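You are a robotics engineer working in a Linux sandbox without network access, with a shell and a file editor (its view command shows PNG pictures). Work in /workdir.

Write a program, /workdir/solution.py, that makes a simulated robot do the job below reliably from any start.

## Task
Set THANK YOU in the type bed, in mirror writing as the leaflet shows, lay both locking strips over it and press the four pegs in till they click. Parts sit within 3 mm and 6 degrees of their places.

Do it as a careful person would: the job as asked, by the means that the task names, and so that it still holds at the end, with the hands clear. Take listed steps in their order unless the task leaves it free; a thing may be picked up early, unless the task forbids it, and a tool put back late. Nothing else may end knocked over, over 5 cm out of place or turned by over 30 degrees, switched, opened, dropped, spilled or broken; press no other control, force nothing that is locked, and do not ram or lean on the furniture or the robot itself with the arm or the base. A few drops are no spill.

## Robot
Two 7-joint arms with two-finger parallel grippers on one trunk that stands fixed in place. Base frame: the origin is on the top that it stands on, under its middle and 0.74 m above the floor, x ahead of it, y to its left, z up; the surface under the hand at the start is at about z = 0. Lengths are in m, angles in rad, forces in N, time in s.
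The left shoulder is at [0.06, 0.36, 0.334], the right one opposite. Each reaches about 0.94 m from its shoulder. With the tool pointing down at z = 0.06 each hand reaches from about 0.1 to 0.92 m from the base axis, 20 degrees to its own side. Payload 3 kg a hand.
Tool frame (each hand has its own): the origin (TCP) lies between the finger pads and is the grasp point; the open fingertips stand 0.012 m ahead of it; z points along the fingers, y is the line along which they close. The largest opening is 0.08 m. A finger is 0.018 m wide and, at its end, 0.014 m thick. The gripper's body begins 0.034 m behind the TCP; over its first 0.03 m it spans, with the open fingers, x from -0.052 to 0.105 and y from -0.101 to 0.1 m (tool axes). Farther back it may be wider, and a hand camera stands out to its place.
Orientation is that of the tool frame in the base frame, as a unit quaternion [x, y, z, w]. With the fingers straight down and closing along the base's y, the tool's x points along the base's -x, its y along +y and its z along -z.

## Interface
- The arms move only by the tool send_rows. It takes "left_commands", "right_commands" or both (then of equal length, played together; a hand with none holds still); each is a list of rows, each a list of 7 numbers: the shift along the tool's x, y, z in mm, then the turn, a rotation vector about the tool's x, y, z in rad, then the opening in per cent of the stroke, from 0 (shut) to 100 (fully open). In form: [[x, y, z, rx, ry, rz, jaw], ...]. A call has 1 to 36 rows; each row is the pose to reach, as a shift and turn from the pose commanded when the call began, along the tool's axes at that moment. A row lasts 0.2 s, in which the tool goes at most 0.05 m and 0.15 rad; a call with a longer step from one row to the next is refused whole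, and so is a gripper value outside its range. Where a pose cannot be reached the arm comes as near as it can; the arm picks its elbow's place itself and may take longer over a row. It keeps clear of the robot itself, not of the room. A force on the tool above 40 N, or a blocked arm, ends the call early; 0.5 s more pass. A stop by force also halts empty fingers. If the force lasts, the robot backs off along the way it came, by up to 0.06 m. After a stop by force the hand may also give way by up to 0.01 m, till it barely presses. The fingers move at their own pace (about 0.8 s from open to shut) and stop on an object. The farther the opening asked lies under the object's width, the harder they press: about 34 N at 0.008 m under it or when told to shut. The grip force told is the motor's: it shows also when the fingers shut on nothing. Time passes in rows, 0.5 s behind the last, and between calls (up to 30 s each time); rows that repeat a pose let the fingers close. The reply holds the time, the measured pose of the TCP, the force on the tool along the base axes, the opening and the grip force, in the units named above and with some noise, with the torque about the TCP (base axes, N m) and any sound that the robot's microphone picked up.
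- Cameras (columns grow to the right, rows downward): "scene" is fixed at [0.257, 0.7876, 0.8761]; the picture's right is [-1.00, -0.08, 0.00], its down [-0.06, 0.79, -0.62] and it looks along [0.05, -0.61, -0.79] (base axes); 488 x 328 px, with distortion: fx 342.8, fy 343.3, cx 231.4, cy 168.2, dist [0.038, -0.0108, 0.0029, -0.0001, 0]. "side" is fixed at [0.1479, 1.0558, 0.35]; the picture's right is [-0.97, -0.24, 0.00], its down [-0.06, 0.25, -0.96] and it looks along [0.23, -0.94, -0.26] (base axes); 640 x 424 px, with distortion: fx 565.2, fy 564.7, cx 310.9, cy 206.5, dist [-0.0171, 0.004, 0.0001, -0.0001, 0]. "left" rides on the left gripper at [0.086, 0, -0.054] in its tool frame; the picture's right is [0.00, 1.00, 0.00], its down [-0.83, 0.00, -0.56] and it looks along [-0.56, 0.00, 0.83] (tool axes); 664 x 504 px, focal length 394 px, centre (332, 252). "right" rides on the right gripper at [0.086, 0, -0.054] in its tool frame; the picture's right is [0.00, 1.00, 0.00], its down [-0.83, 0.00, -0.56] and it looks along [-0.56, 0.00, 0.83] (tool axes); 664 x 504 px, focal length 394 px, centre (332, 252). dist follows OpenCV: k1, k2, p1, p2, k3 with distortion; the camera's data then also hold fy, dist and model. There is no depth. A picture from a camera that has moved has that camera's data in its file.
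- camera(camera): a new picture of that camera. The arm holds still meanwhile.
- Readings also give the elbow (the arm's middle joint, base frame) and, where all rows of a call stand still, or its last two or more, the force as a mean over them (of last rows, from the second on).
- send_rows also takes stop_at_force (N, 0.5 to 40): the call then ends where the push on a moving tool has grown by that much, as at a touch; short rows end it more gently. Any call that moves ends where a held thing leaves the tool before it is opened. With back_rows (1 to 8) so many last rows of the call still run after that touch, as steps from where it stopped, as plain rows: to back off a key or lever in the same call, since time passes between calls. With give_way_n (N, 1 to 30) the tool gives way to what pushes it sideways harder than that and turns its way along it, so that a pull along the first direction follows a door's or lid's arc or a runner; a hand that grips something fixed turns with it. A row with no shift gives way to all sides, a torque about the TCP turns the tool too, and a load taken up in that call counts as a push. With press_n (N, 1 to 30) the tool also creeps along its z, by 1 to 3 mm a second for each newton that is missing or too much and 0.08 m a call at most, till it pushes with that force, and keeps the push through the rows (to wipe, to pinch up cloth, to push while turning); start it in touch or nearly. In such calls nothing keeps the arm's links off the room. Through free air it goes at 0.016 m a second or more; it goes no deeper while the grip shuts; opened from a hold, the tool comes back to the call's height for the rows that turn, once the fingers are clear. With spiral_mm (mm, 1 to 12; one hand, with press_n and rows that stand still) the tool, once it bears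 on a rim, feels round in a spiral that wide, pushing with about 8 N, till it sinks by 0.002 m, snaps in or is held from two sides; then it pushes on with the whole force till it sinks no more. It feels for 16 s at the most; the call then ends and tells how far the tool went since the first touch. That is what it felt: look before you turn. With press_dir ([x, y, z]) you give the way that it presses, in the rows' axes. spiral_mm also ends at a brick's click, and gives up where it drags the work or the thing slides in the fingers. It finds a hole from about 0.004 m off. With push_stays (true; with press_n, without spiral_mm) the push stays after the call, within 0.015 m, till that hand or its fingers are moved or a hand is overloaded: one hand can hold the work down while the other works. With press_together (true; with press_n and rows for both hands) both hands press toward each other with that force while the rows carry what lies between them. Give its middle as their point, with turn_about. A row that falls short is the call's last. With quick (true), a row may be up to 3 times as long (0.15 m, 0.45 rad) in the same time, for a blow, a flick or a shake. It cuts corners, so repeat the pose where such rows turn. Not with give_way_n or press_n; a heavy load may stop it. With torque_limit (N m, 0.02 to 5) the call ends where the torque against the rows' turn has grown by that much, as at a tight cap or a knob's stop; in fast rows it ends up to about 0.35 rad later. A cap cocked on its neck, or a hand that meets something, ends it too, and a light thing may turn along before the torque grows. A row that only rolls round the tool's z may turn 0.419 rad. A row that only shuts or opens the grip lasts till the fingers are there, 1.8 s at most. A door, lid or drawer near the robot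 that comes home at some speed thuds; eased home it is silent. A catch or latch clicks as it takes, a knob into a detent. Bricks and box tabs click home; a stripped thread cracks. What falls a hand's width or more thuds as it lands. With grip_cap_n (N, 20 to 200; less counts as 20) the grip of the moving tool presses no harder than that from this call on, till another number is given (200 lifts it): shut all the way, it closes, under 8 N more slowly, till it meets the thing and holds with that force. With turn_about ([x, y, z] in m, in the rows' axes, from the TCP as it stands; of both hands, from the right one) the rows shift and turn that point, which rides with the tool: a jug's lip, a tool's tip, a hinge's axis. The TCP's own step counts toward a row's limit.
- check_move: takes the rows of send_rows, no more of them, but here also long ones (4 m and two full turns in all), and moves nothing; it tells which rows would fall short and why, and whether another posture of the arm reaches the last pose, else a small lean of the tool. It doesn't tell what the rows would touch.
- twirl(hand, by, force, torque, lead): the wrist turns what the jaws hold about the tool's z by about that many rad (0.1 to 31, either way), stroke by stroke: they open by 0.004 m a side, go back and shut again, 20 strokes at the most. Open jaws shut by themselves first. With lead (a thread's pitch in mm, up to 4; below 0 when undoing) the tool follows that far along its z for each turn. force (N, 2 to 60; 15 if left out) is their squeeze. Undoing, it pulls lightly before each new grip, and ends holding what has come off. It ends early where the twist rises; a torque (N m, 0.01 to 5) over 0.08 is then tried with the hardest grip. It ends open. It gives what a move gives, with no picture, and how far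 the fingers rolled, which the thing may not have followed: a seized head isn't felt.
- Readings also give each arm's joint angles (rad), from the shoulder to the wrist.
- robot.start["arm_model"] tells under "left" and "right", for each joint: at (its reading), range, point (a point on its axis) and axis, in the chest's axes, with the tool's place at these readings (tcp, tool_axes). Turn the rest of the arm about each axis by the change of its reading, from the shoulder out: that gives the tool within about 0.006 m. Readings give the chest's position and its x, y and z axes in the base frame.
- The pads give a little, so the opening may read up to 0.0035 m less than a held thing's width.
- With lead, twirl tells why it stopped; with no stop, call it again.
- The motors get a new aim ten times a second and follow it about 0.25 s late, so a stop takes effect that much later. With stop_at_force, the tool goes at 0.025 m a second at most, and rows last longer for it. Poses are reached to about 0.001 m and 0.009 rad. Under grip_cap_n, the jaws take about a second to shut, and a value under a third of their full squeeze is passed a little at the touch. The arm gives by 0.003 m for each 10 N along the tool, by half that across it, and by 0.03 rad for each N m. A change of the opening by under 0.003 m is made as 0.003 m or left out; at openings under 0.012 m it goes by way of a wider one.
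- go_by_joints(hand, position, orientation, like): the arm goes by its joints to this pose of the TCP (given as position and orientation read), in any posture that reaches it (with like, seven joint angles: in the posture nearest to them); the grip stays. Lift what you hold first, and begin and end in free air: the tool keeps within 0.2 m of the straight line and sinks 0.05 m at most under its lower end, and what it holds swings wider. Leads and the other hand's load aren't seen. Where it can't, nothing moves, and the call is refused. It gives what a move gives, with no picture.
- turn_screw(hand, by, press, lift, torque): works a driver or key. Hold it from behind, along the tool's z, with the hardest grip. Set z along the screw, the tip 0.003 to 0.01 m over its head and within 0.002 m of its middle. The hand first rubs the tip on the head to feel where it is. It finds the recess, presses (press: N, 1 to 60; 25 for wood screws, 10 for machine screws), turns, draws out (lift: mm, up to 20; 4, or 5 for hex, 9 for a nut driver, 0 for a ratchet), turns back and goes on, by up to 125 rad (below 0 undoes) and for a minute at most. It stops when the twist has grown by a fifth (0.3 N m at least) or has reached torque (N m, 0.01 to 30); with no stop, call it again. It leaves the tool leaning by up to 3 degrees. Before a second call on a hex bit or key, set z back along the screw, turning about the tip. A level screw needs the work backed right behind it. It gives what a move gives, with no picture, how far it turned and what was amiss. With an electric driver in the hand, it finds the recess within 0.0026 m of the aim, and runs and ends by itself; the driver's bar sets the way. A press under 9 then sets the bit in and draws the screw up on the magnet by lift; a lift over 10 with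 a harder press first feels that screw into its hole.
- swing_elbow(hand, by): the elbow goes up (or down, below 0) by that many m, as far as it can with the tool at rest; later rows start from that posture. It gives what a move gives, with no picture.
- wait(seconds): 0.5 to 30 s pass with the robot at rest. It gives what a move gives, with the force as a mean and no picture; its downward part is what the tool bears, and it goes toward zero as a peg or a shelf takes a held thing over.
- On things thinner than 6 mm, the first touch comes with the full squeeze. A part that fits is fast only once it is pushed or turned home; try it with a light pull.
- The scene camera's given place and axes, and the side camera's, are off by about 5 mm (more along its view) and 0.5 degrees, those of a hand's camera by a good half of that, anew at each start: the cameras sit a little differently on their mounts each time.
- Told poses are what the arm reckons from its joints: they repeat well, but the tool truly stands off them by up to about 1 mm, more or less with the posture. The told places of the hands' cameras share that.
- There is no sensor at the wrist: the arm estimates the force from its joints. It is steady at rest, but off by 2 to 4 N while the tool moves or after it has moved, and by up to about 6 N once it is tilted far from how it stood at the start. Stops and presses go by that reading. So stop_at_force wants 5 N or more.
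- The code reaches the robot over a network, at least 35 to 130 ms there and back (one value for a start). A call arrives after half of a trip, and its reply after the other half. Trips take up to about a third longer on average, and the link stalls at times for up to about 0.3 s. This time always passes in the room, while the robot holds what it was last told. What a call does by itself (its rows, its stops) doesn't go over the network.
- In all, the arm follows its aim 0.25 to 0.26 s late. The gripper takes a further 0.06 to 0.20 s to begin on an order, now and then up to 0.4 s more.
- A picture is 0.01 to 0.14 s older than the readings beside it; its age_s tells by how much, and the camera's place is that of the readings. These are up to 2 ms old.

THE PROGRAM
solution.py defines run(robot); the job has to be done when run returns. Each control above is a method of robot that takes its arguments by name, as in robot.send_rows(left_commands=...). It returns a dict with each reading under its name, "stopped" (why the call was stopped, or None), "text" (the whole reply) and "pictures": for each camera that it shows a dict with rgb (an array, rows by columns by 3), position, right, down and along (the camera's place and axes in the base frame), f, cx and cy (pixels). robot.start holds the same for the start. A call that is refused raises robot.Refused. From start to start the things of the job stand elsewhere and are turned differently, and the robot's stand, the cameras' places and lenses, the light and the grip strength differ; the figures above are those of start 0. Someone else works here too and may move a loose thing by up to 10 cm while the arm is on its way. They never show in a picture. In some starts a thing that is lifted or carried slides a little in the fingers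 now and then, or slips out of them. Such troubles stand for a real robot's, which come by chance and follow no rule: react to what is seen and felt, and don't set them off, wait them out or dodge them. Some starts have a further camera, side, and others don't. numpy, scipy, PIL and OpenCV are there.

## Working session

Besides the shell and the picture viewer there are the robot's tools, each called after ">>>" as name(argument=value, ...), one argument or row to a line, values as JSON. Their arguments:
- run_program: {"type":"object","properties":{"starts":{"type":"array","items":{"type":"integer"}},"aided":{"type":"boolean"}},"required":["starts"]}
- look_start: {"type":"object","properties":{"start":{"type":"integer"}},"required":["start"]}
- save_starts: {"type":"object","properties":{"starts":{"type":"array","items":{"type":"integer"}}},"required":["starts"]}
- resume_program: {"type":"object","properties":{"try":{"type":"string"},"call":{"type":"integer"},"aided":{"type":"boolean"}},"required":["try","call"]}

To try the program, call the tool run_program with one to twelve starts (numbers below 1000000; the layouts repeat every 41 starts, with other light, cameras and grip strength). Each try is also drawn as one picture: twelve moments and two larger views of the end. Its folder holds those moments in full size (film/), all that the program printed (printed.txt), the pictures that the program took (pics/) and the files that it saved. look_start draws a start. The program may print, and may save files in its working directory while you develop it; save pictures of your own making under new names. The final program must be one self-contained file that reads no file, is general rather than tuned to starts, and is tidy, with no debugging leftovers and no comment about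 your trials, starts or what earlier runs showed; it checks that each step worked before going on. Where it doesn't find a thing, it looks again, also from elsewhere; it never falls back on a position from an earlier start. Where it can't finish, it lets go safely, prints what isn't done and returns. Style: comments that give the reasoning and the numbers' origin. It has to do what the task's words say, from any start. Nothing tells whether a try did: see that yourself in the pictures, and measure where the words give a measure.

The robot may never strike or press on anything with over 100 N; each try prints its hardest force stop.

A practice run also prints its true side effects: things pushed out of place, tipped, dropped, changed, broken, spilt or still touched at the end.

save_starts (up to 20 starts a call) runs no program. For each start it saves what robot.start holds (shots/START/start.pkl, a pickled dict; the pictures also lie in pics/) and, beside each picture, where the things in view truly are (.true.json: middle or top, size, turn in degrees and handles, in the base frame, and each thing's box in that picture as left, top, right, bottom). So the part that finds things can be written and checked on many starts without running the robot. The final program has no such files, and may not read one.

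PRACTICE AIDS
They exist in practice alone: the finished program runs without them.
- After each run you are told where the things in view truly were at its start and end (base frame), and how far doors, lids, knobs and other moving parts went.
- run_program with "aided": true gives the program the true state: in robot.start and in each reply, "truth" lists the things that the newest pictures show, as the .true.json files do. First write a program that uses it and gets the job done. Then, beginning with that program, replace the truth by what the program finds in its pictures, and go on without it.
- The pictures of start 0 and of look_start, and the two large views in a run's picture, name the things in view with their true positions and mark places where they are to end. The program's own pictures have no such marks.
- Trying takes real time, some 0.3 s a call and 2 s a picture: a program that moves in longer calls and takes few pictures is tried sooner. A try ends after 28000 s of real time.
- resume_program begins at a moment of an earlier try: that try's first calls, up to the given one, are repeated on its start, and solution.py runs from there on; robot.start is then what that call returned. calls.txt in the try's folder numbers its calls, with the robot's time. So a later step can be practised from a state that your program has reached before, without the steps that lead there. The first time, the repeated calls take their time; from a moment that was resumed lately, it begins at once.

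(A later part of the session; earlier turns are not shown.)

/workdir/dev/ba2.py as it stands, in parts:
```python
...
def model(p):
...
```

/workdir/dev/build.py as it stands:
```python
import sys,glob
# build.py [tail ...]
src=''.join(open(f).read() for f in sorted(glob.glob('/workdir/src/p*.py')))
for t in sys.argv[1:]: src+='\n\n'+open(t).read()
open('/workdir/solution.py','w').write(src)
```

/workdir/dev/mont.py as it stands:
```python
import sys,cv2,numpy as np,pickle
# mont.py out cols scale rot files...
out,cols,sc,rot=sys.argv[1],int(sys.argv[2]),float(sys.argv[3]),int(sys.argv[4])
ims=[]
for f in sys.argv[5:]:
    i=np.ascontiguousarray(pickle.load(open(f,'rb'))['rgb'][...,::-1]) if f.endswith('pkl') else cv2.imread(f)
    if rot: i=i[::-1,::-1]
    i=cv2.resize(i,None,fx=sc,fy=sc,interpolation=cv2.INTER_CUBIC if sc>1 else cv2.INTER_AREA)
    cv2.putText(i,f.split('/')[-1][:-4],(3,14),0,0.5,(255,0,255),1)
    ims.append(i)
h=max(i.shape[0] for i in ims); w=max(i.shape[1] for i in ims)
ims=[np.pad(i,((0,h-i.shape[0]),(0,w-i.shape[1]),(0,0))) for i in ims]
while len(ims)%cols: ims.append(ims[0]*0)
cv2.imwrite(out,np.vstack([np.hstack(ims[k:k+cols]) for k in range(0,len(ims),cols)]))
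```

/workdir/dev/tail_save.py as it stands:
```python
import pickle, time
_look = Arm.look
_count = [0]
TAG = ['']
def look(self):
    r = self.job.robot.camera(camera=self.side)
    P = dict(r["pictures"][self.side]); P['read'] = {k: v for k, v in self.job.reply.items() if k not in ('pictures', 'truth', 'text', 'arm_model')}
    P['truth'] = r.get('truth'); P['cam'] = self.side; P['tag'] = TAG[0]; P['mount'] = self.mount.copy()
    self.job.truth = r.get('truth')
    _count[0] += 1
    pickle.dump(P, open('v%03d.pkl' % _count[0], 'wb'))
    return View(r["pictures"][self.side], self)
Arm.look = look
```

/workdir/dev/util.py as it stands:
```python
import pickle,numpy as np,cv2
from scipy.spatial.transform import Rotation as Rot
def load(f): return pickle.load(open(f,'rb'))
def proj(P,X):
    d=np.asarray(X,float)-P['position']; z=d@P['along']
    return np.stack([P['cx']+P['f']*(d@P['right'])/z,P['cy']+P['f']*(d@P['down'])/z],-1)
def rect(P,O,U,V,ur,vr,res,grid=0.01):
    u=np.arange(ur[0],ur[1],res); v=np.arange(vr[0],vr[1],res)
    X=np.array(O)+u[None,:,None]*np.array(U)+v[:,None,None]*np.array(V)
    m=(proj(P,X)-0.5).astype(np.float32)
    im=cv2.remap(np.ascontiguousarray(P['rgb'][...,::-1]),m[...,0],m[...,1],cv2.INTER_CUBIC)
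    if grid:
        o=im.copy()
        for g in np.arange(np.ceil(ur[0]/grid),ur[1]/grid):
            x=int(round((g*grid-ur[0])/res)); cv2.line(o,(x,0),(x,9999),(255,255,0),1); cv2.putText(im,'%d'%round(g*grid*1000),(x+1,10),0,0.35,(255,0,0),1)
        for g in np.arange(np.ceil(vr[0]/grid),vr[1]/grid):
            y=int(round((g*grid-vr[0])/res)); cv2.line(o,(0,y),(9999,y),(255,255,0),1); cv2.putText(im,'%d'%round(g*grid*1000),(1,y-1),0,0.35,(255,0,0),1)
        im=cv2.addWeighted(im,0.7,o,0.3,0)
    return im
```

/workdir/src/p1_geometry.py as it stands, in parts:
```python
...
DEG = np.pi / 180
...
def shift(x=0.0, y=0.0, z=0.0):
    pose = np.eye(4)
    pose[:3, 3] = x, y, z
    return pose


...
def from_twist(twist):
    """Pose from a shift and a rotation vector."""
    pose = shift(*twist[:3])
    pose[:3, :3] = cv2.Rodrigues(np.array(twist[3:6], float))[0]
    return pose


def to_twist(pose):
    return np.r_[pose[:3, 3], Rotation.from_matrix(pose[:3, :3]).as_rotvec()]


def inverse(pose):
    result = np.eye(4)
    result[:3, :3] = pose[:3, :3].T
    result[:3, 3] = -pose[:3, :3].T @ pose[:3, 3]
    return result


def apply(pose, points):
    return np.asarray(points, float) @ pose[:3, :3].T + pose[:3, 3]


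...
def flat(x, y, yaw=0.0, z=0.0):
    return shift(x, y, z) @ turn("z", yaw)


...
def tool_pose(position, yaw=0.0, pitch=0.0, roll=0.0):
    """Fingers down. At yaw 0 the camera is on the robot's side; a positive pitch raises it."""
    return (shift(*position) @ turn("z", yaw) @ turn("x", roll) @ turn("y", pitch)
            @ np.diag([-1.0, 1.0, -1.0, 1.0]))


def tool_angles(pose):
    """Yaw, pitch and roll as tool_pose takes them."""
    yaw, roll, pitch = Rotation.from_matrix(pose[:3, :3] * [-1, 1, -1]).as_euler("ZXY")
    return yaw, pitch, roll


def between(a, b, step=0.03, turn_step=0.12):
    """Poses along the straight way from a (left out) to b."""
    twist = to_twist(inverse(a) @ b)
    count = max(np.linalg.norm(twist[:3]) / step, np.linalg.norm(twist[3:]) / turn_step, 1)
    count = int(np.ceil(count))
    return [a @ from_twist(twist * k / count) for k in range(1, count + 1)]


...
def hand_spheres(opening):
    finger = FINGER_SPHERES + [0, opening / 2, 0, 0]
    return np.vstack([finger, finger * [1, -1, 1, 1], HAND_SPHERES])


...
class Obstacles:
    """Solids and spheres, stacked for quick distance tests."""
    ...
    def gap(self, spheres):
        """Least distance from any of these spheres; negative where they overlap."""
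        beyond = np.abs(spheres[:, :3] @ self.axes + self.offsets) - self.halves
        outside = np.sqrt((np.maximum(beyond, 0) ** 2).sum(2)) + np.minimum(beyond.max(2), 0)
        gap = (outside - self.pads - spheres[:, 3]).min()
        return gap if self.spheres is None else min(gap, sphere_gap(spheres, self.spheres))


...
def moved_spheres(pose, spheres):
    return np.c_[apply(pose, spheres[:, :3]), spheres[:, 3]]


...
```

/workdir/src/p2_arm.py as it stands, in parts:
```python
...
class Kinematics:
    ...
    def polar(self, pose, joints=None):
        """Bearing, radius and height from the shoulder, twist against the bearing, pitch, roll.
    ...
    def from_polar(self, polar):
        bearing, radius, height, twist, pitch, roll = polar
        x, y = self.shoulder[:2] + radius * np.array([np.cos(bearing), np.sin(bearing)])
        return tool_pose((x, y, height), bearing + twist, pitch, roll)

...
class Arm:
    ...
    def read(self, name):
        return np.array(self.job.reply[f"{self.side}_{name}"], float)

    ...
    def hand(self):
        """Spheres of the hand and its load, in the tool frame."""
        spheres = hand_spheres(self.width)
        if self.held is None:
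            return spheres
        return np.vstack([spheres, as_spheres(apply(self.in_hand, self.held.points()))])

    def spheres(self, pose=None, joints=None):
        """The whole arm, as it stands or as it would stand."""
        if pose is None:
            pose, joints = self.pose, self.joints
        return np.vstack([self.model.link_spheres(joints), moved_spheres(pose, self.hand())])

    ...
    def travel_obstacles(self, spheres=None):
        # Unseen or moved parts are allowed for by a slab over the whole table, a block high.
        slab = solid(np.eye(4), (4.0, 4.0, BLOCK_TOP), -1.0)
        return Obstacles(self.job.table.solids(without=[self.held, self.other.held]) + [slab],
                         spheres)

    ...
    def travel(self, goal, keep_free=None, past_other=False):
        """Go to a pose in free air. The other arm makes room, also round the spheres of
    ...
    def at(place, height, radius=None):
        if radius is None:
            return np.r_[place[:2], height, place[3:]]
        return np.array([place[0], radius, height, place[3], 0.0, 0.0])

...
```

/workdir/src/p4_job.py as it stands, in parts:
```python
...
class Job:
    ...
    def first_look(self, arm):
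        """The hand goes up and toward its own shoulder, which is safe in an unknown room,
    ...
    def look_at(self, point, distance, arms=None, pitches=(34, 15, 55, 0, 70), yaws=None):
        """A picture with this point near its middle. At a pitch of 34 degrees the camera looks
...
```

View /workdir/pics/m.png

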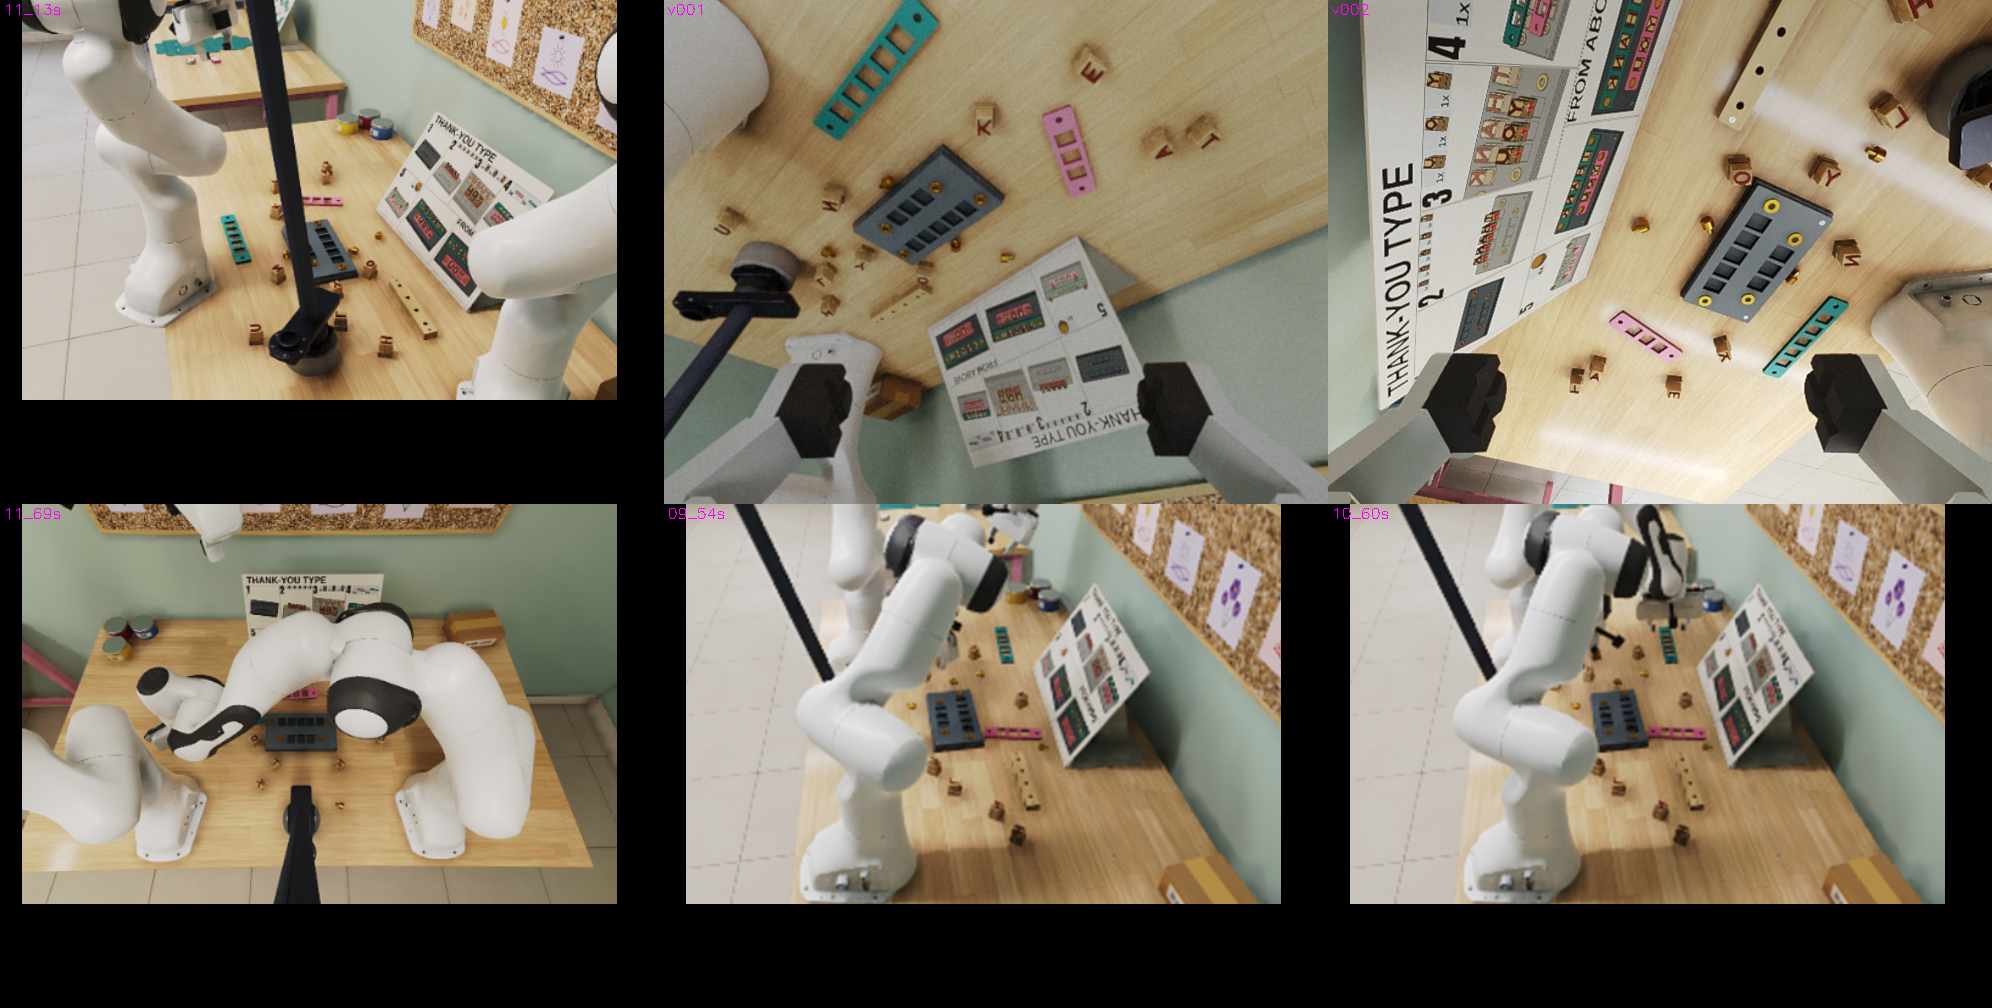

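```bash
cd /workdir && cat > dev/lib.py <<'E'
import glob,pickle,sys,json,time
exec(compile(''.join(open(f).read() for f in sorted(glob.glob('/workdir/src/p*.py'))),'SRC','exec'))
np.set_printoptions(precision=3,suppress=True,linewidth=170)
def load(f): return pickle.load(open(f,'rb'))
class R0:
    def __init__(s,start): s.start=load(f'/workdir/shots/{start%41}/start.pkl')
E
python - <<'E'
exec(open('dev/lib.py').read())
job=Job(R0(19)); P=load('runs/010_start19/v002.pkl'); job.reply=P['read']
print([t['name'] for t in P['truth']],[t['name'] for t in load('runs/010_start19/v001.pkl')['truth']])
job.table.leaflet=flat(0.469,-0.136,-131*DEG)@shift(y=-0.0965)
arm=job.arms[1]; ob=arm.travel_obstacles()
print(arm.model.polar(arm.pose,arm.joints),arm.gap(ob,arm.hand(),arm.pose,arm.joints))
def follow(way):
    for pose,q in way: print(arm.model.polar(pose,q),round(arm.gap(ob,arm.hand(),pose,q),3),apply(inverse(job.table.leaflet),arm.spheres(pose,q)[:,:3]).max(0))
arm.follow=follow
job.arms[0].right_elbow=lambda:0
job.look_at((0.15,0.15,0),0.38)
E
```

```text
['letter t block', 'letter h block', 'letter a block', 'letter n block', 'letter k block', 'long locking strip', 'letter y block', 'letter o block', 'letter u block', 'short locking strip', 'locking peg', 'locking peg', 'locking peg', 'locking peg', 'leaflet', 'letter e block'] ['letter t block', 'letter h block', 'letter a block', 'letter n block', 'letter k block', 'long locking strip', 'letter y block', 'letter o block', 'letter u block', 'short locking strip', 'locking peg', 'locking peg', 'locking peg', 'locking peg', 'leaflet', 'letter e block']
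[ 0.664  0.34   0.42   0.548 -0.012 -0.001] 0.033009192770547396
[ 0.647  0.335  0.452  0.48  -0.01  -0.001] 0.033 [0.596 0.096 0.707]
[ 0.629  0.33   0.485  0.411 -0.009 -0.001] 0.033 [0.596 0.101 0.74 ]
[ 0.612  0.325  0.517  0.343 -0.007 -0.   ] 0.033 [0.595 0.106 0.772]
[ 0.594  0.32   0.55   0.274 -0.006 -0.   ] 0.033 [0.592 0.11  0.805]
[ 0.576  0.315  0.582  0.206 -0.004 -0.   ] 0.033 [0.587 0.114 0.837]
[ 0.559  0.31   0.615  0.137 -0.003 -0.   ] 0.033 [0.581 0.118 0.87 ]
[ 0.541  0.305  0.647  0.069 -0.001 -0.   ] 0.033 [0.573 0.121 0.902]
[0.524 0.3   0.68  0.    0.    0.   ] 0.033 [0.563 0.123 0.935]Traceback (most recent call last):
  File "<stdin>", line 11, in <module>
  File "SRC", line 669, in look_at
  File "SRC", line 544, in travel
  File "SRC", line 548, in follow
  File "SRC", line 449, in send
  File "SRC", line 634, in call
AttributeError: 'R0' object has no attribute 'send_rows'
```

```bash
cd /workdir && python dev/mont.py pics/m.png 3 1 0 $(ls shots/*/pics/000_side.png | head -6)
```

```text
(no output)
```

View /workdir/pics/m.png

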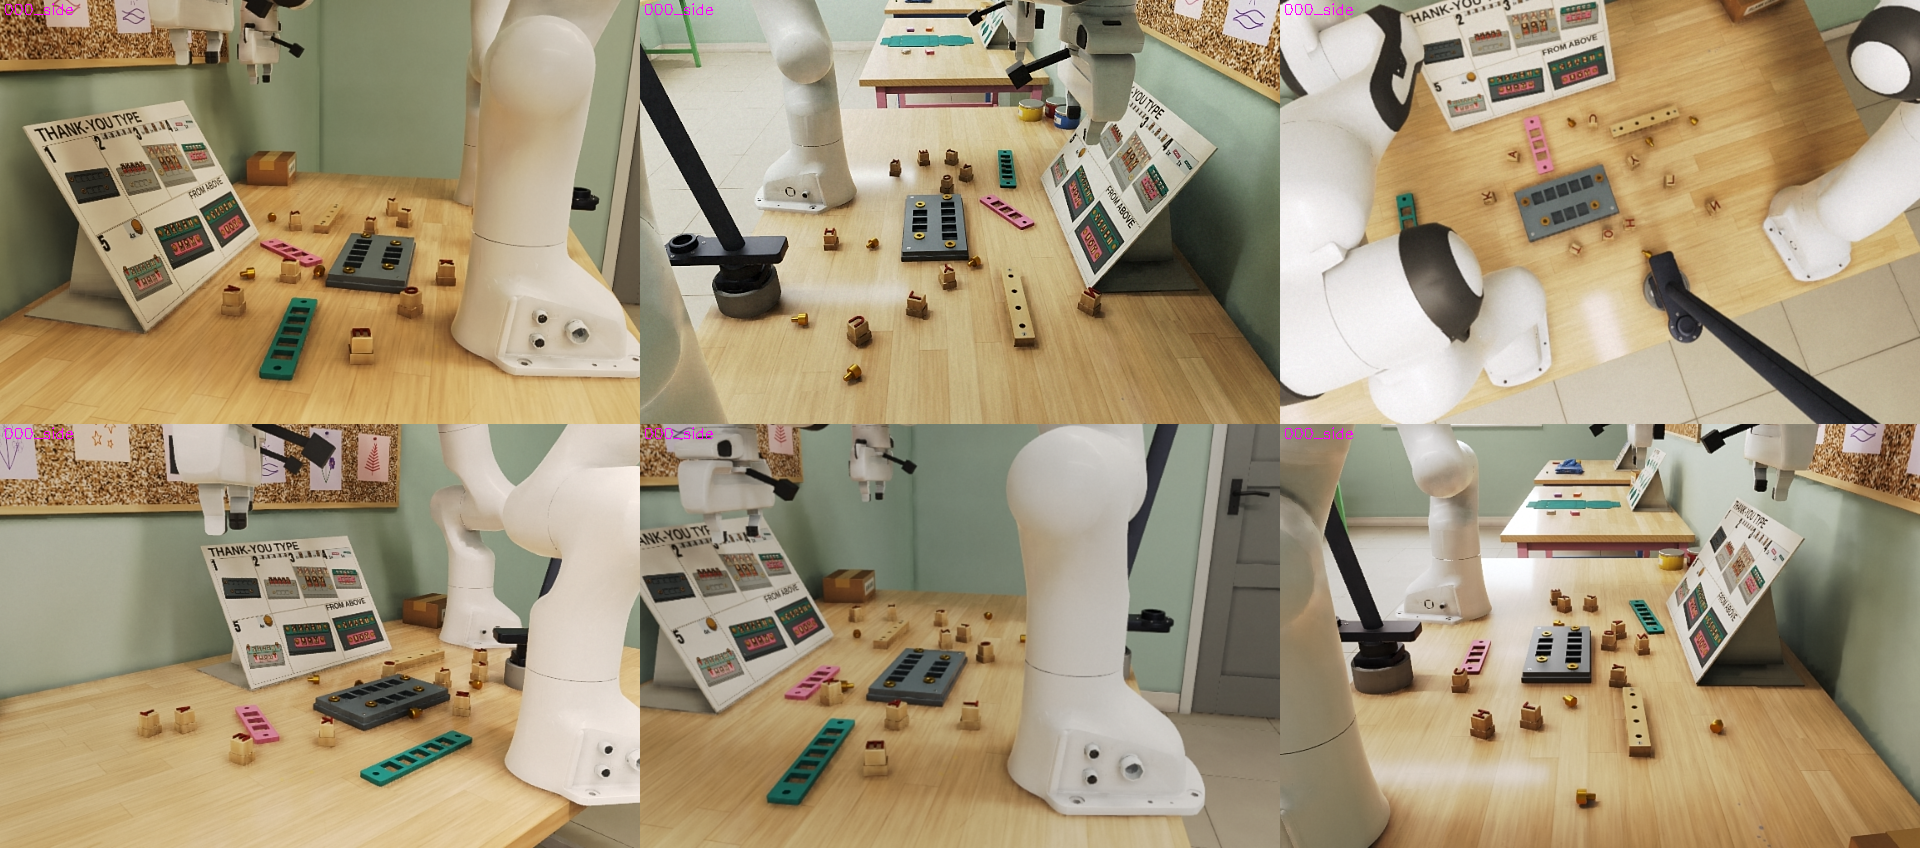

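```bash
cd /workdir && cat > dev/tail_x.py <<'E'
def run(robot):
    job = Job(robot); L, R = job.arms
    job.table.leaflet = flat(0.603, -0.038, -90 * DEG) @ shift(y=-0.0965)
    for arm in job.arms: job.first_look(arm)
    L.travel(tool_pose((0.45, 0.4, 0.6), -0.3, -75 * DEG)); L.look()
    L.travel(tool_pose((0.35, 0.5, 0.6), -1.2, -85 * DEG)); L.look()
    L.travel(L.model.from_polar([1.2, 0.33, 0.42, 0, 0, 0]))
    R.travel(tool_pose((0.33, 0.1, 0.2), 1.0))
    f = open('log.txt', 'w')
    stand = Obstacles(job.table.stand)
    def probe(a, b):
        poses = between(R.pose, a, 0.2, 0.6) + [a @ from_twist(to_twist(inverse(a) @ b) * k / 28) for k in range(1, 29)]
        o = inverse(R.pose)
        rows = [[*map(float, to_twist(o @ p) * [1e3, 1e3, 1e3, 1, 1, 1]), 50.0] for p in poses]
        r = robot.check_move(right_commands=rows)
        print(a[:3, 3], b[:3, 3], np.degrees(tool_angles(b)).round(), len(poses) - 28, {k: v for k, v in r.items() if k not in ('text', 'truth', 'pictures')}, file=f)
        print('   gaps', [int(1000 * stand.gap(moved_spheres(p, hand_spheres(0.04)))) for p in poses[-28:]], file=f)
    for yaw in (0, 0.8, 1.57, 2.4, 3.1):
        probe(tool_pose((0.33, 0.3, 0.04), yaw), tool_pose((0.13, 0.36, 0.04), yaw))
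        probe(tool_pose((0.2, 0.1, 0.04), yaw), tool_pose((0.1, 0.28, 0.04), yaw))
        probe(tool_pose((0.25, 0.03, 0.04), yaw), tool_pose((0.05, 0.03, 0.04), yaw))
E
python dev/build.py dev/tail_save.py dev/tail_x.py
```

```text
(no output)
```

>>> run_program(
  starts=[21],
  aided=true,
)

```text
start 21: the program ran to its end; ended at 34 s after 28 calls; force stops 0; side effects: none; picture: runs/011_start21/film.png
truly, at the start (base frame, m): letter t block middle [0.154, 0.075, 0.019], turned -134.0 degrees; letter h block middle [0.467, 0.027, 0.019], turned 153.0 degrees; letter a block middle [0.214, 0.367, 0.019], turned 122.0 degrees; letter n block middle [0.152, -0.114, 0.019], turned 132.0 degrees; letter k block middle [0.095, 0.117, 0.019], turned -67.0 degrees; long locking strip middle [0.386, 0.171, 0.004], turned -155.0 degrees; letter y block middle [0.288, -0.2, 0.019], turned -85.0 degrees; letter o block middle [0.23, 0.141, 0.019], turned -142.0 degrees; letter u block middle [0.356, -0.381, 0.019], turned 42.0 degrees; short locking strip middle [0.398, 0.016, 0.004], turned -87.0 degrees; locking peg middle [0.458, -0.047, 0.009], turned 117.0 degrees; locking peg middle [0.393, -0.095, 0.009], turned -102.0 degrees; locking peg middle [0.299, -0.429, 0.009], turned -32.0 degrees; locking peg middle [0.039, -0.107, 0.009], turned 70.0 degrees; leaflet middle [0.603, -0.038, 0.133], turned -90.0 degrees; carton of blank cards middle [0.64, -0.62, 0.035], turned -83.0 degrees
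truly, at the end (base frame, m): letter t block middle [0.154, 0.075, 0.019], turned -134.0 degrees; letter h block middle [0.467, 0.027, 0.019], turned 153.0 degrees; letter a block middle [0.214, 0.367, 0.019], turned 122.0 degrees; letter n block middle [0.152, -0.114, 0.019], turned 132.0 degrees; letter k block middle [0.095, 0.117, 0.019], turned -67.0 degrees; long locking strip middle [0.386, 0.171, 0.004], turned -155.0 degrees; letter y block middle [0.288, -0.2, 0.019], turned -85.0 degrees; letter o block middle [0.23, 0.141, 0.019], turned -142.0 degrees; letter u block middle [0.356, -0.381, 0.019], turned 42.0 degrees; short locking strip middle [0.398, 0.016, 0.004], turned -87.0 degrees; locking peg middle [0.458, -0.047, 0.009], turned 117.0 degrees; locking peg middle [0.393, -0.095, 0.009], turned -102.0 degrees; locking peg middle [0.299, -0.429, 0.009], turned -32.0 degrees; locking peg middle [0.039, -0.107, 0.009], turned 70.0 degrees; letter e block middle [0.235, 0.31, 0.019], turned -75.0 degrees; leaflet middle [0.603, -0.038, 0.133], turned -90.0 degrees
```

```bash
cd /workdir && R=$(ls -d runs/*_start21 | tail -1); cut -c1-600 $R/log.txt; python dev/mont.py pics/m.png 2 1 1 $R/v00[12].pkl
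```

```text
[0.33 0.3  0.04] [0.13 0.36 0.04] [-0.  0.  0.] 2 {'stopped': None, 'right hand would fall short': "row 12, 13, 14, 15, 16, 17, 18, 19, 20, 21, 22, 23, 24, 25, 26, 27, 28, 29, 30 (row 12: the arm would meet the robot's body; short by 0.009 m and 0.0 rad; no clear posture reaches the last pose from here)"}
   gaps [94, 87, 79, 72, 64, 57, 49, 42, 34, 27, 20, 12, 5, -2, -9, -17, -24, -31, -39, -46, -54, -61, -68, -74, -78, -75, -69, -71]
[0.2  0.1  0.04] [0.1  0.28 0.04] [-0.  0.  0.] 2 {'stopped': None, 'right hand would fall short': "row 16, 17, 18, 19, 20, 21, 22, 23, 24, 25, 26, 27, 28, 29, 30 (row 16: the arm would meet the robot's body; short by 0.004 m and 0.0 rad; no clear posture reaches the last pose from here)"}
   gaps [61, 65, 70, 76, 78, 80, 82, 78, 71, 64, 57, 50, 43, 36, 28, 21, 15, 8, 1, -5, -11, -17, -23, -29, -34, -39, -43, -47]
[0.25 0.03 0.04] [0.05 0.03 0.04] [-0.  0.  0.] 2 {'stopped': None, 'right hand would fall short': "row 20, 21, 22, 23, 24, 25, 26, 27, 28, 29, 30 (row 20: the arm would meet the robot's body; short by 0.005 m and 0.0 rad; no clear posture reaches the last pose from here)"}
   gaps [54, 47, 40, 33, 26, 19, 12, 5, -2, -9, -16, -21, -22, -22, -22, -22, -22, -22, -22, -22, -22, -22, -22, -22, -26, -30, -30, -30]
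[0.33 0.3  0.04] [0.13 0.36 0.04] [46.  0.  0.] 2 {'stopped': None, 'right hand would fall short': 'row 16, 17, 18, 19, 20, 21, 22, 23, 24, 25, 26, 27, 28, 29, 30 (row 16: the arm would meet the other arm; short by 0.008 m and 0.0 rad; no clear posture reaches the last pose from here)'}
   gaps [114, 107, 100, 92, 85, 78, 71, 64, 58, 51, 44, 37, 31, 24, 18, 12, 6, 1, -3, -8, -13, -17, -21, -25, -27, -30, -35, -42]
[0.2  0.1  0.04] [0.1  0.28 0.04] [46.  0.  0.] 2 {'stopped': None, 'right hand would fall short': "row 15, 16, 17, 18, 19, 20, 21, 22, 23, 24, 25, 26, 27, 28, 29, 30 (row 15: the arm would meet the robot's body; short by 0.004 m and 0.0 rad; no clear posture reaches the last pose from here)"}
   gaps [37, 36, 35, 35, 35, 37, 40, 43, 47, 51, 45, 38, 30, 23, 16, 9, 3, -2, -7, -14, -21, -28, -34, -41, -46, -51, -54, -58]
[0.25 0.03 0.04] [0.05 0.03 0.04] [46.  0.  0.] 1 {'stopped': None, 'right hand would fall short': "row 24, 25, 26, 27, 28, 29 (row 24: the arm would meet the robot's body; short by 0.009 m and 0.0 rad; no clear posture reaches the last pose from here; it does with the tool turned by [0.192, 0.192, 0.0] rad about the base axes)"}
   gaps [83, 76, 69, 62, 55, 47, 40, 33, 26, 19, 12, 6, 0, -6, -12, -15, -15, -15, -15, -15, -15, -15, -15, -15, -15, -22, -29, -30]
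[0.33 0.3  0.04] [0.13 0.36 0.04] [90.  0.  0.] 2 {'stopped': None, 'right hand would fall short': "row 13, 14, 15, 16, 17, 18, 19, 20, 21, 22, 23, 24, 25, 26, 27, 28, 29, 30 (row 13: the arm would meet the robot's body; short by 0.009 m and 0.0 rad; no clear posture reaches the last pose from here)"}
   gaps [102, 94, 87, 79, 72, 64, 57, 50, 42, 35, 27, 20, 12, 5, -2, -9, -16, -24, -31, -39, -46, -53, -61, -67, -74, -81, -84, -78]
[0.2  0.1  0.04] [0.1  0.28 0.04] [90.  0.  0.] 2 {'stopped': None, 'right hand would fall short': "row 21, 22, 23, 24, 25, 26, 27, 28, 29, 30 (row 21: the arm would meet the robot's body; short by 0.004 m and 0.0 rad; no clear posture reaches the last pose from here)"}
   gaps [61, 66, 70, 75, 81, 85, 82, 81, 79, 79, 78, 79, 79, 73, 66, 58, 51, 44, 36, 29, 22, 14, 7, 0, -7, -14, -21, -28]
[0.25 0.03 0.04] [0.05 0.03 0.04] [90.  0.  0.] 1 {'stopped': None, 'right hand would fall short': "row 19, 20, 21, 22, 23, 24, 25, 26, 27, 28, 29 (row 19: the arm would meet the robot's body; short by 0.009 m and 0.0 rad; no clear posture reaches the last pose from here)"}
   gaps [64, 57, 50, 43, 36, 29, 22, 14, 7, 0, -6, -13, -20, -24, -24, -24, -24, -24, -24, -24, -24, -24, -24, -24, -24, -25, -28, -32]
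[0.33 0.3  0.04] [0.13 0.36 0.04] [138.   0.   0.] 3 {'stopped': None, 'right hand would fall short': 'row 17, 18, 19, 20, 21, 22, 23, 24, 25, 26, 27, 28, 29, 30, 31 (row 17: the arm would meet the other arm; short by 0.005 m and 0.0 rad; no clear posture reaches the last pose from here)'}
   gaps [150, 143, 136, 128, 121, 113, 106, 99, 91, 84, 77, 69, 62, 55, 48, 40, 33, 26, 19, 12, 5, -1, -8, -14, -21, -28, -35, -42]
[0.2  0.1  0.04] [0.1  0.28 0.04] [138.   0.   0.] 3 {'stopped': None, 'right hand would fall short': "row 22, 23, 24, 25, 26, 27, 28, 29, 30, 31 (row 22: the arm would meet the robot's body; short by 0.005 m and 0.0 rad; no clear posture reaches the last pose from here)"}
   gaps [44, 43, 43, 44, 46, 47, 49, 52, 55, 58, 62, 66, 71, 72, 65, 57, 50, 42, 35, 28, 20, 13, 6, -1, -8, -15, -23, -30]
[0.25 0.03 0.04] [0.05 0.03 0.04] [138.   0.   0.] 3 {'stopped': None, 'right hand would fall short': "row 25, 26, 27, 28, 29, 30, 31 (row 25: the arm would meet the robot's body; short by 0.007 m and 0.0 rad; no clear posture reaches the last pose from here)"}
   gaps [87, 80, 73, 66, 59, 52, 44, 37, 30, 23, 16, 9, 2, -4, -9, -16, -23, -26, -26, -26, -30, -30, -30, -30, -30, -30, -30, -35]
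[0.33 0.3  0.04] [0.13 0.36 0.04] [178.   0.   0.] 4 {'stopped': None, 'right hand would fall short': 'row 18, 19, 20, 21, 22, 23, 24, 25, 26, 27, 28, 29, 30, 31, 32 (row 18: the arm would meet the other arm; short by 0.005 m and 0.0 rad; no clear posture reaches the last pose from here)'}
   gaps [149, 142, 134, 127, 119, 112, 105, 97, 90, 82, 75, 68, 60, 53, 46, 38, 31, 24, 17, 9, 2, -4, -11, -18, -26, -33, -40, -47]
[0.2  0.1  0.04] [0.1  0.28 0.04] [178.   0.   0.] 4 {'stopped': None, 'right hand would fall short': "row 19, 20, 21, 22, 23, 24, 25, 26, 27, 28, 29, 30, 31, 32 (row 19: the arm would meet the robot's body; short by 0.009 m and 0.0 rad; no clear posture reaches the last pose from here)"}
   gaps [92, 91, 88, 85, 83, 80, 79, 77, 73, 66, 59, 52, 45, 38, 31, 24, 17, 11, 4, -2, -8, -14, -20, -25, -30, -35, -40, -44]
[0.25 0.03 0.04] [0.05 0.03 0.04] [178.   0.   0.] 4 {'stopped': None, 'right hand would fall short': "row 28, 29, 30, 31, 32 (row 28: the arm would meet the robot's body; short by 0.004 m and 0.0 rad; no clear posture reaches the last pose from here)"}
   gaps [114, 107, 100, 92, 85, 78, 71, 64, 57, 50, 42, 35, 28, 21, 14, 7, 0, -7, -13, -13, -13, -13, -14, -21, -28, -30, -30, -30]
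```

View /workdir/pics/m.png

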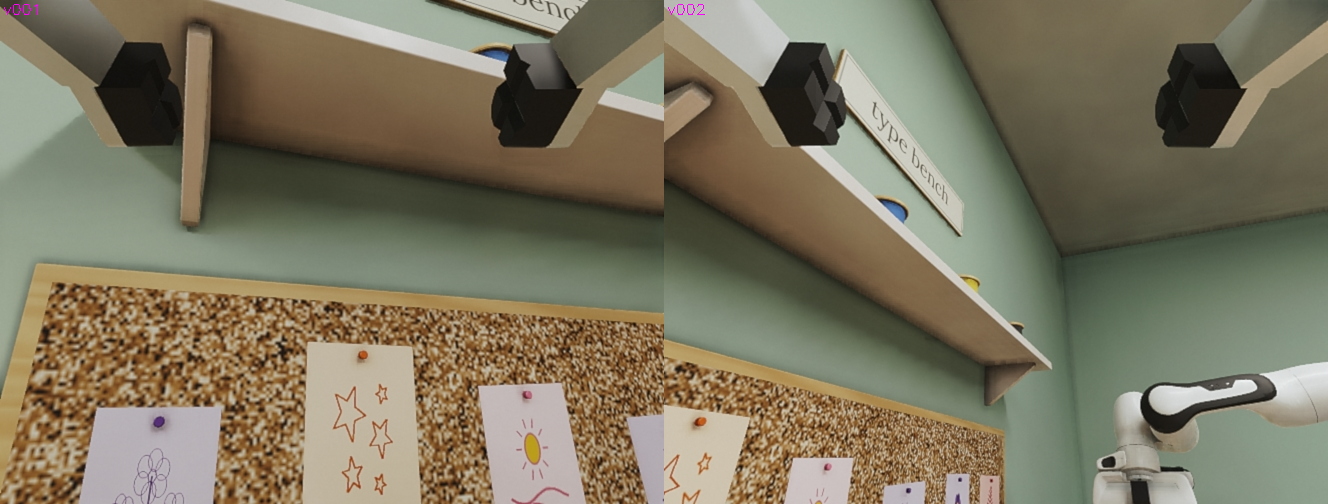

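```bash
cd /workdir && python - <<'E'
import glob,pickle,numpy as np,cv2
fs=['runs/010_start19/v001.pkl','runs/010_start19/v002.pkl']+[f'runs/010_start{s}/v004.pkl' for s in (2,3,5,6,9,12,21)]+[f'runs/010_start{s}/v010.pkl' for s in (2,3,5,6,9,12,21)]
ims=[]
for f in fs:
    rgb=pickle.load(open(f,'rb'))['rgb']
    x=np.log(cv2.GaussianBlur(rgb.astype(np.float32),(0,0),0.8)+12)
    a=x[...,0]-x[...,1]; b=x[...,1]-x[...,2]
    H=np.zeros((252,332,3)); N=np.zeros((252,332))
    i=np.clip((126+40-b*75).astype(int),0,251); j=np.clip((166+a*95).astype(int),0,331)
    np.add.at(H,(i,j),rgb); np.add.at(N,(i,j),1)
    H=np.where(N[...,None]>0,H/np.maximum(N,1)[...,None],255).astype(np.uint8)
    H=np.ascontiguousarray(H)
    for g in np.arange(-1.5,2.1,0.5):
        cv2.line(H,(int(166+g*95),0),(int(166+g*95),252),(200,200,255) if g else (0,0,255),1); cv2.line(H,(0,int(166-g*75)),(332,int(166-g*75)),(200,200,255) if g else (0,0,255),1)
    ims.append(np.hstack([cv2.resize(rgb,(232,252),interpolation=cv2.INTER_AREA),H[:,40:]])[...,::-1])
cv2.imwrite('pics/m.png',np.vstack([np.hstack(ims[k:k+4]) for k in range(0,16,4)]))
E
```

```text
(no output)
```

View /workdir/pics/m.png

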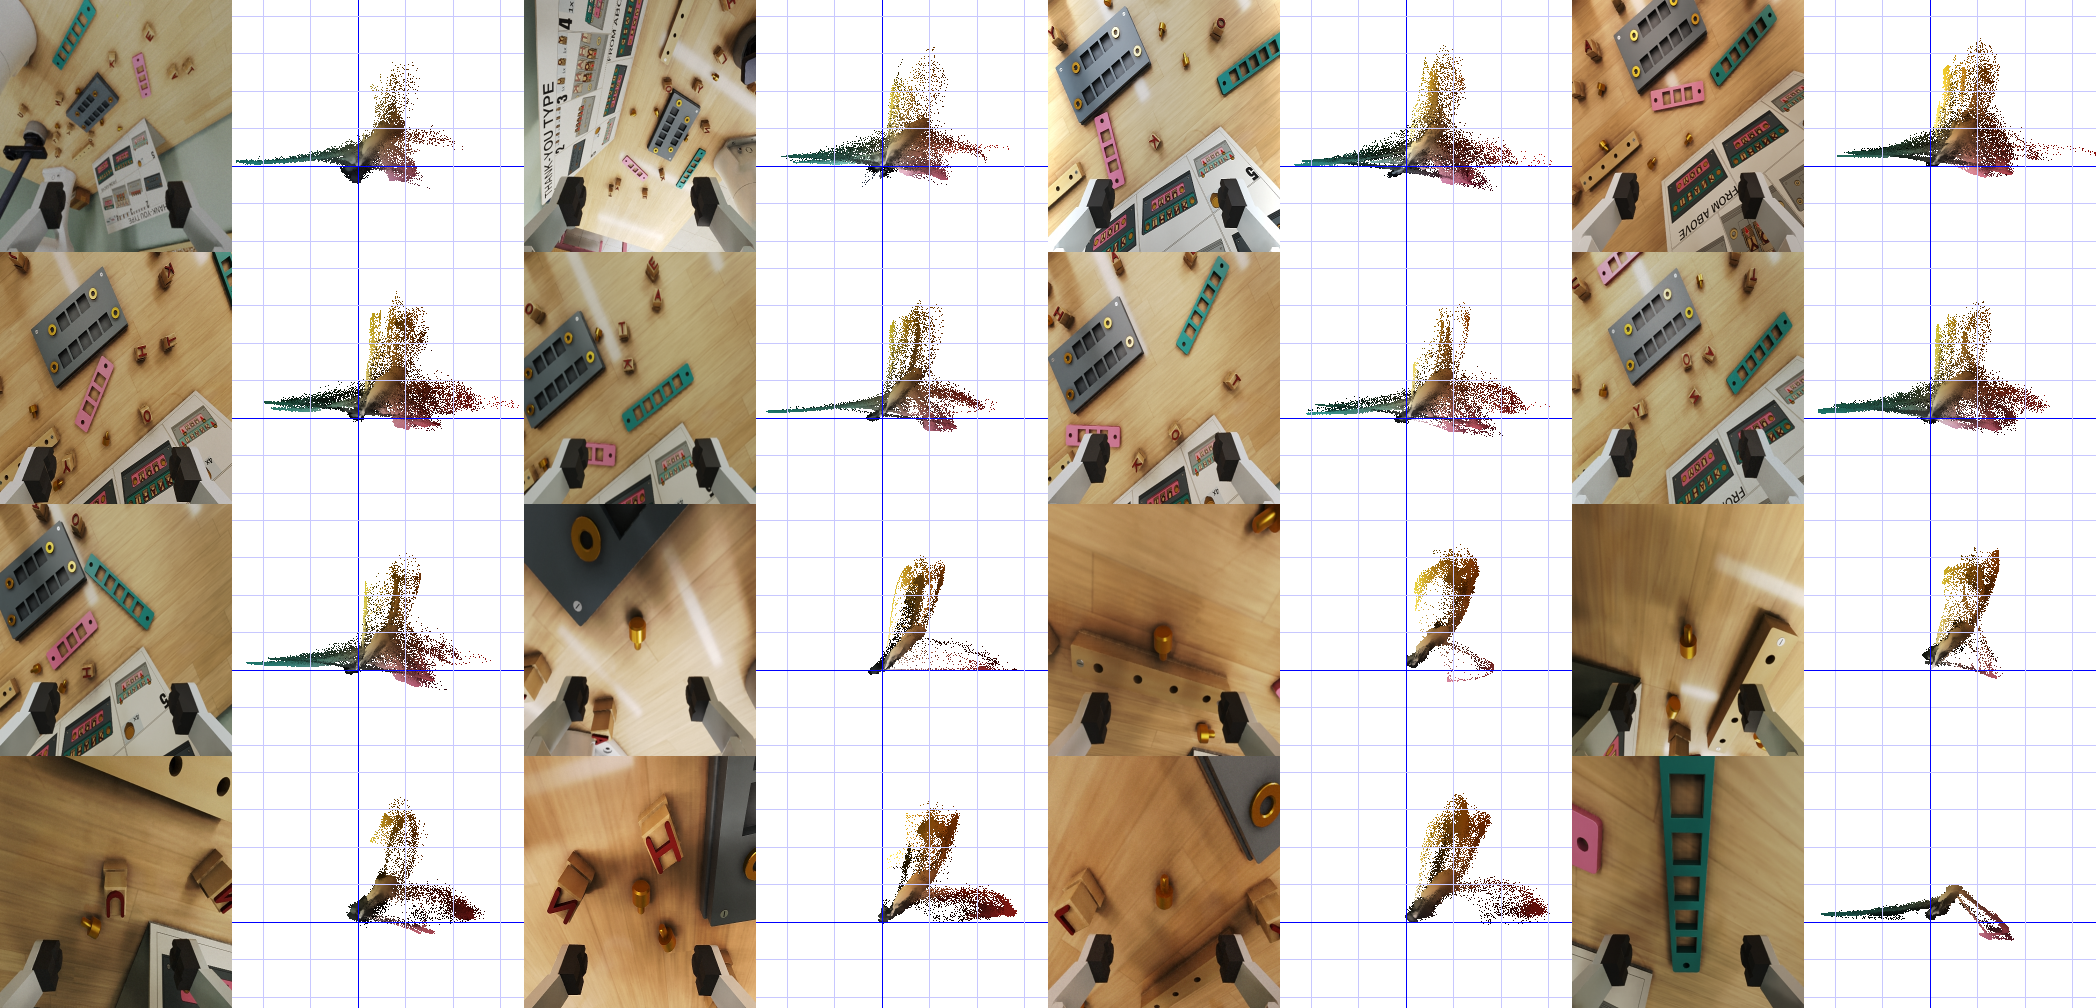

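```bash
cd /workdir && python - <<'E'
import sys; sys.path.insert(0,'dev')
from ba import *
import glob
best={}
for f in glob.glob('runs/007_start0/v*.pkl')+glob.glob('runs/009*/v*.pkl')+glob.glob('runs/010*/v*.pkl'):
    P=load(f)
    for t in P['truth'] or []:
        if 'block' not in t['name']: continue
        c=np.r_[t['centre'][:2],0.037]; u=proj(P,c); d=P['position']-c
        if not(40<u[0]<624 and 40<u[1]<330): continue
        s=np.linalg.norm(d)/(d[2]/np.linalg.norm(d))**6
        k=t['name'][7]
        if d[2]>0 and (k not in best or s<best[k][0]): best[k]=(s,f,t)
ims=[]
for k,(s,f,t) in sorted(best.items()):
    P=load(f); a=np.radians(t['yaw']); U=np.array([np.cos(a),np.sin(a),0]); V=-np.array([-np.sin(a),np.cos(a),0]); O=np.r_[t['centre'][:2],0.037]
    im=rect(P,O,U,V,(-0.02,0.02),(-0.02,0.02),0.0001,0).astype(np.float32)+12
    m=(np.log(im[...,2]/im[...,1])-0.75*np.log(im[...,1]/im[...,0]))>0.3
    n,lab,st,_=cv2.connectedComponentsWithStats(m.astype(np.uint8)); j=1+st[1:,4].argmax(); x,y,w,h=st[j,:4]
    O=O+U*((x+w/2)*1e-4-0.02)+V*((y+h/2)*1e-4-0.02); print(k,round(s,2),f,w/10,h/10)
    ims.append(rect(P,O,U,V,(-0.013,0.013),(-0.014,0.014),0.00007,0.002))
cv2.imwrite('pics/m.png',np.vstack([np.hstack(ims[:5]),np.hstack(ims[5:])]))
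E
```

```text
a 0.14 runs/007_start0/v022.pkl 16.5 20.3
e 0.24 runs/007_start0/v017.pkl 15.5 21.2
h 0.14 runs/007_start0/v024.pkl 17.0 20.4
k 0.23 runs/007_start0/v027.pkl 15.5 20.0
l 0.14 runs/007_start0/v025.pkl 14.3 20.6
n 0.14 runs/007_start0/v023.pkl 16.9 20.6
o 0.35 runs/010_start12/v004.pkl 15.5 19.6
t 0.13 runs/007_start0/v011.pkl 16.3 20.8
u 0.35 runs/009_start1/v005.pkl 16.6 19.6
y 0.14 runs/007_start0/v026.pkl 15.6 19.4
```

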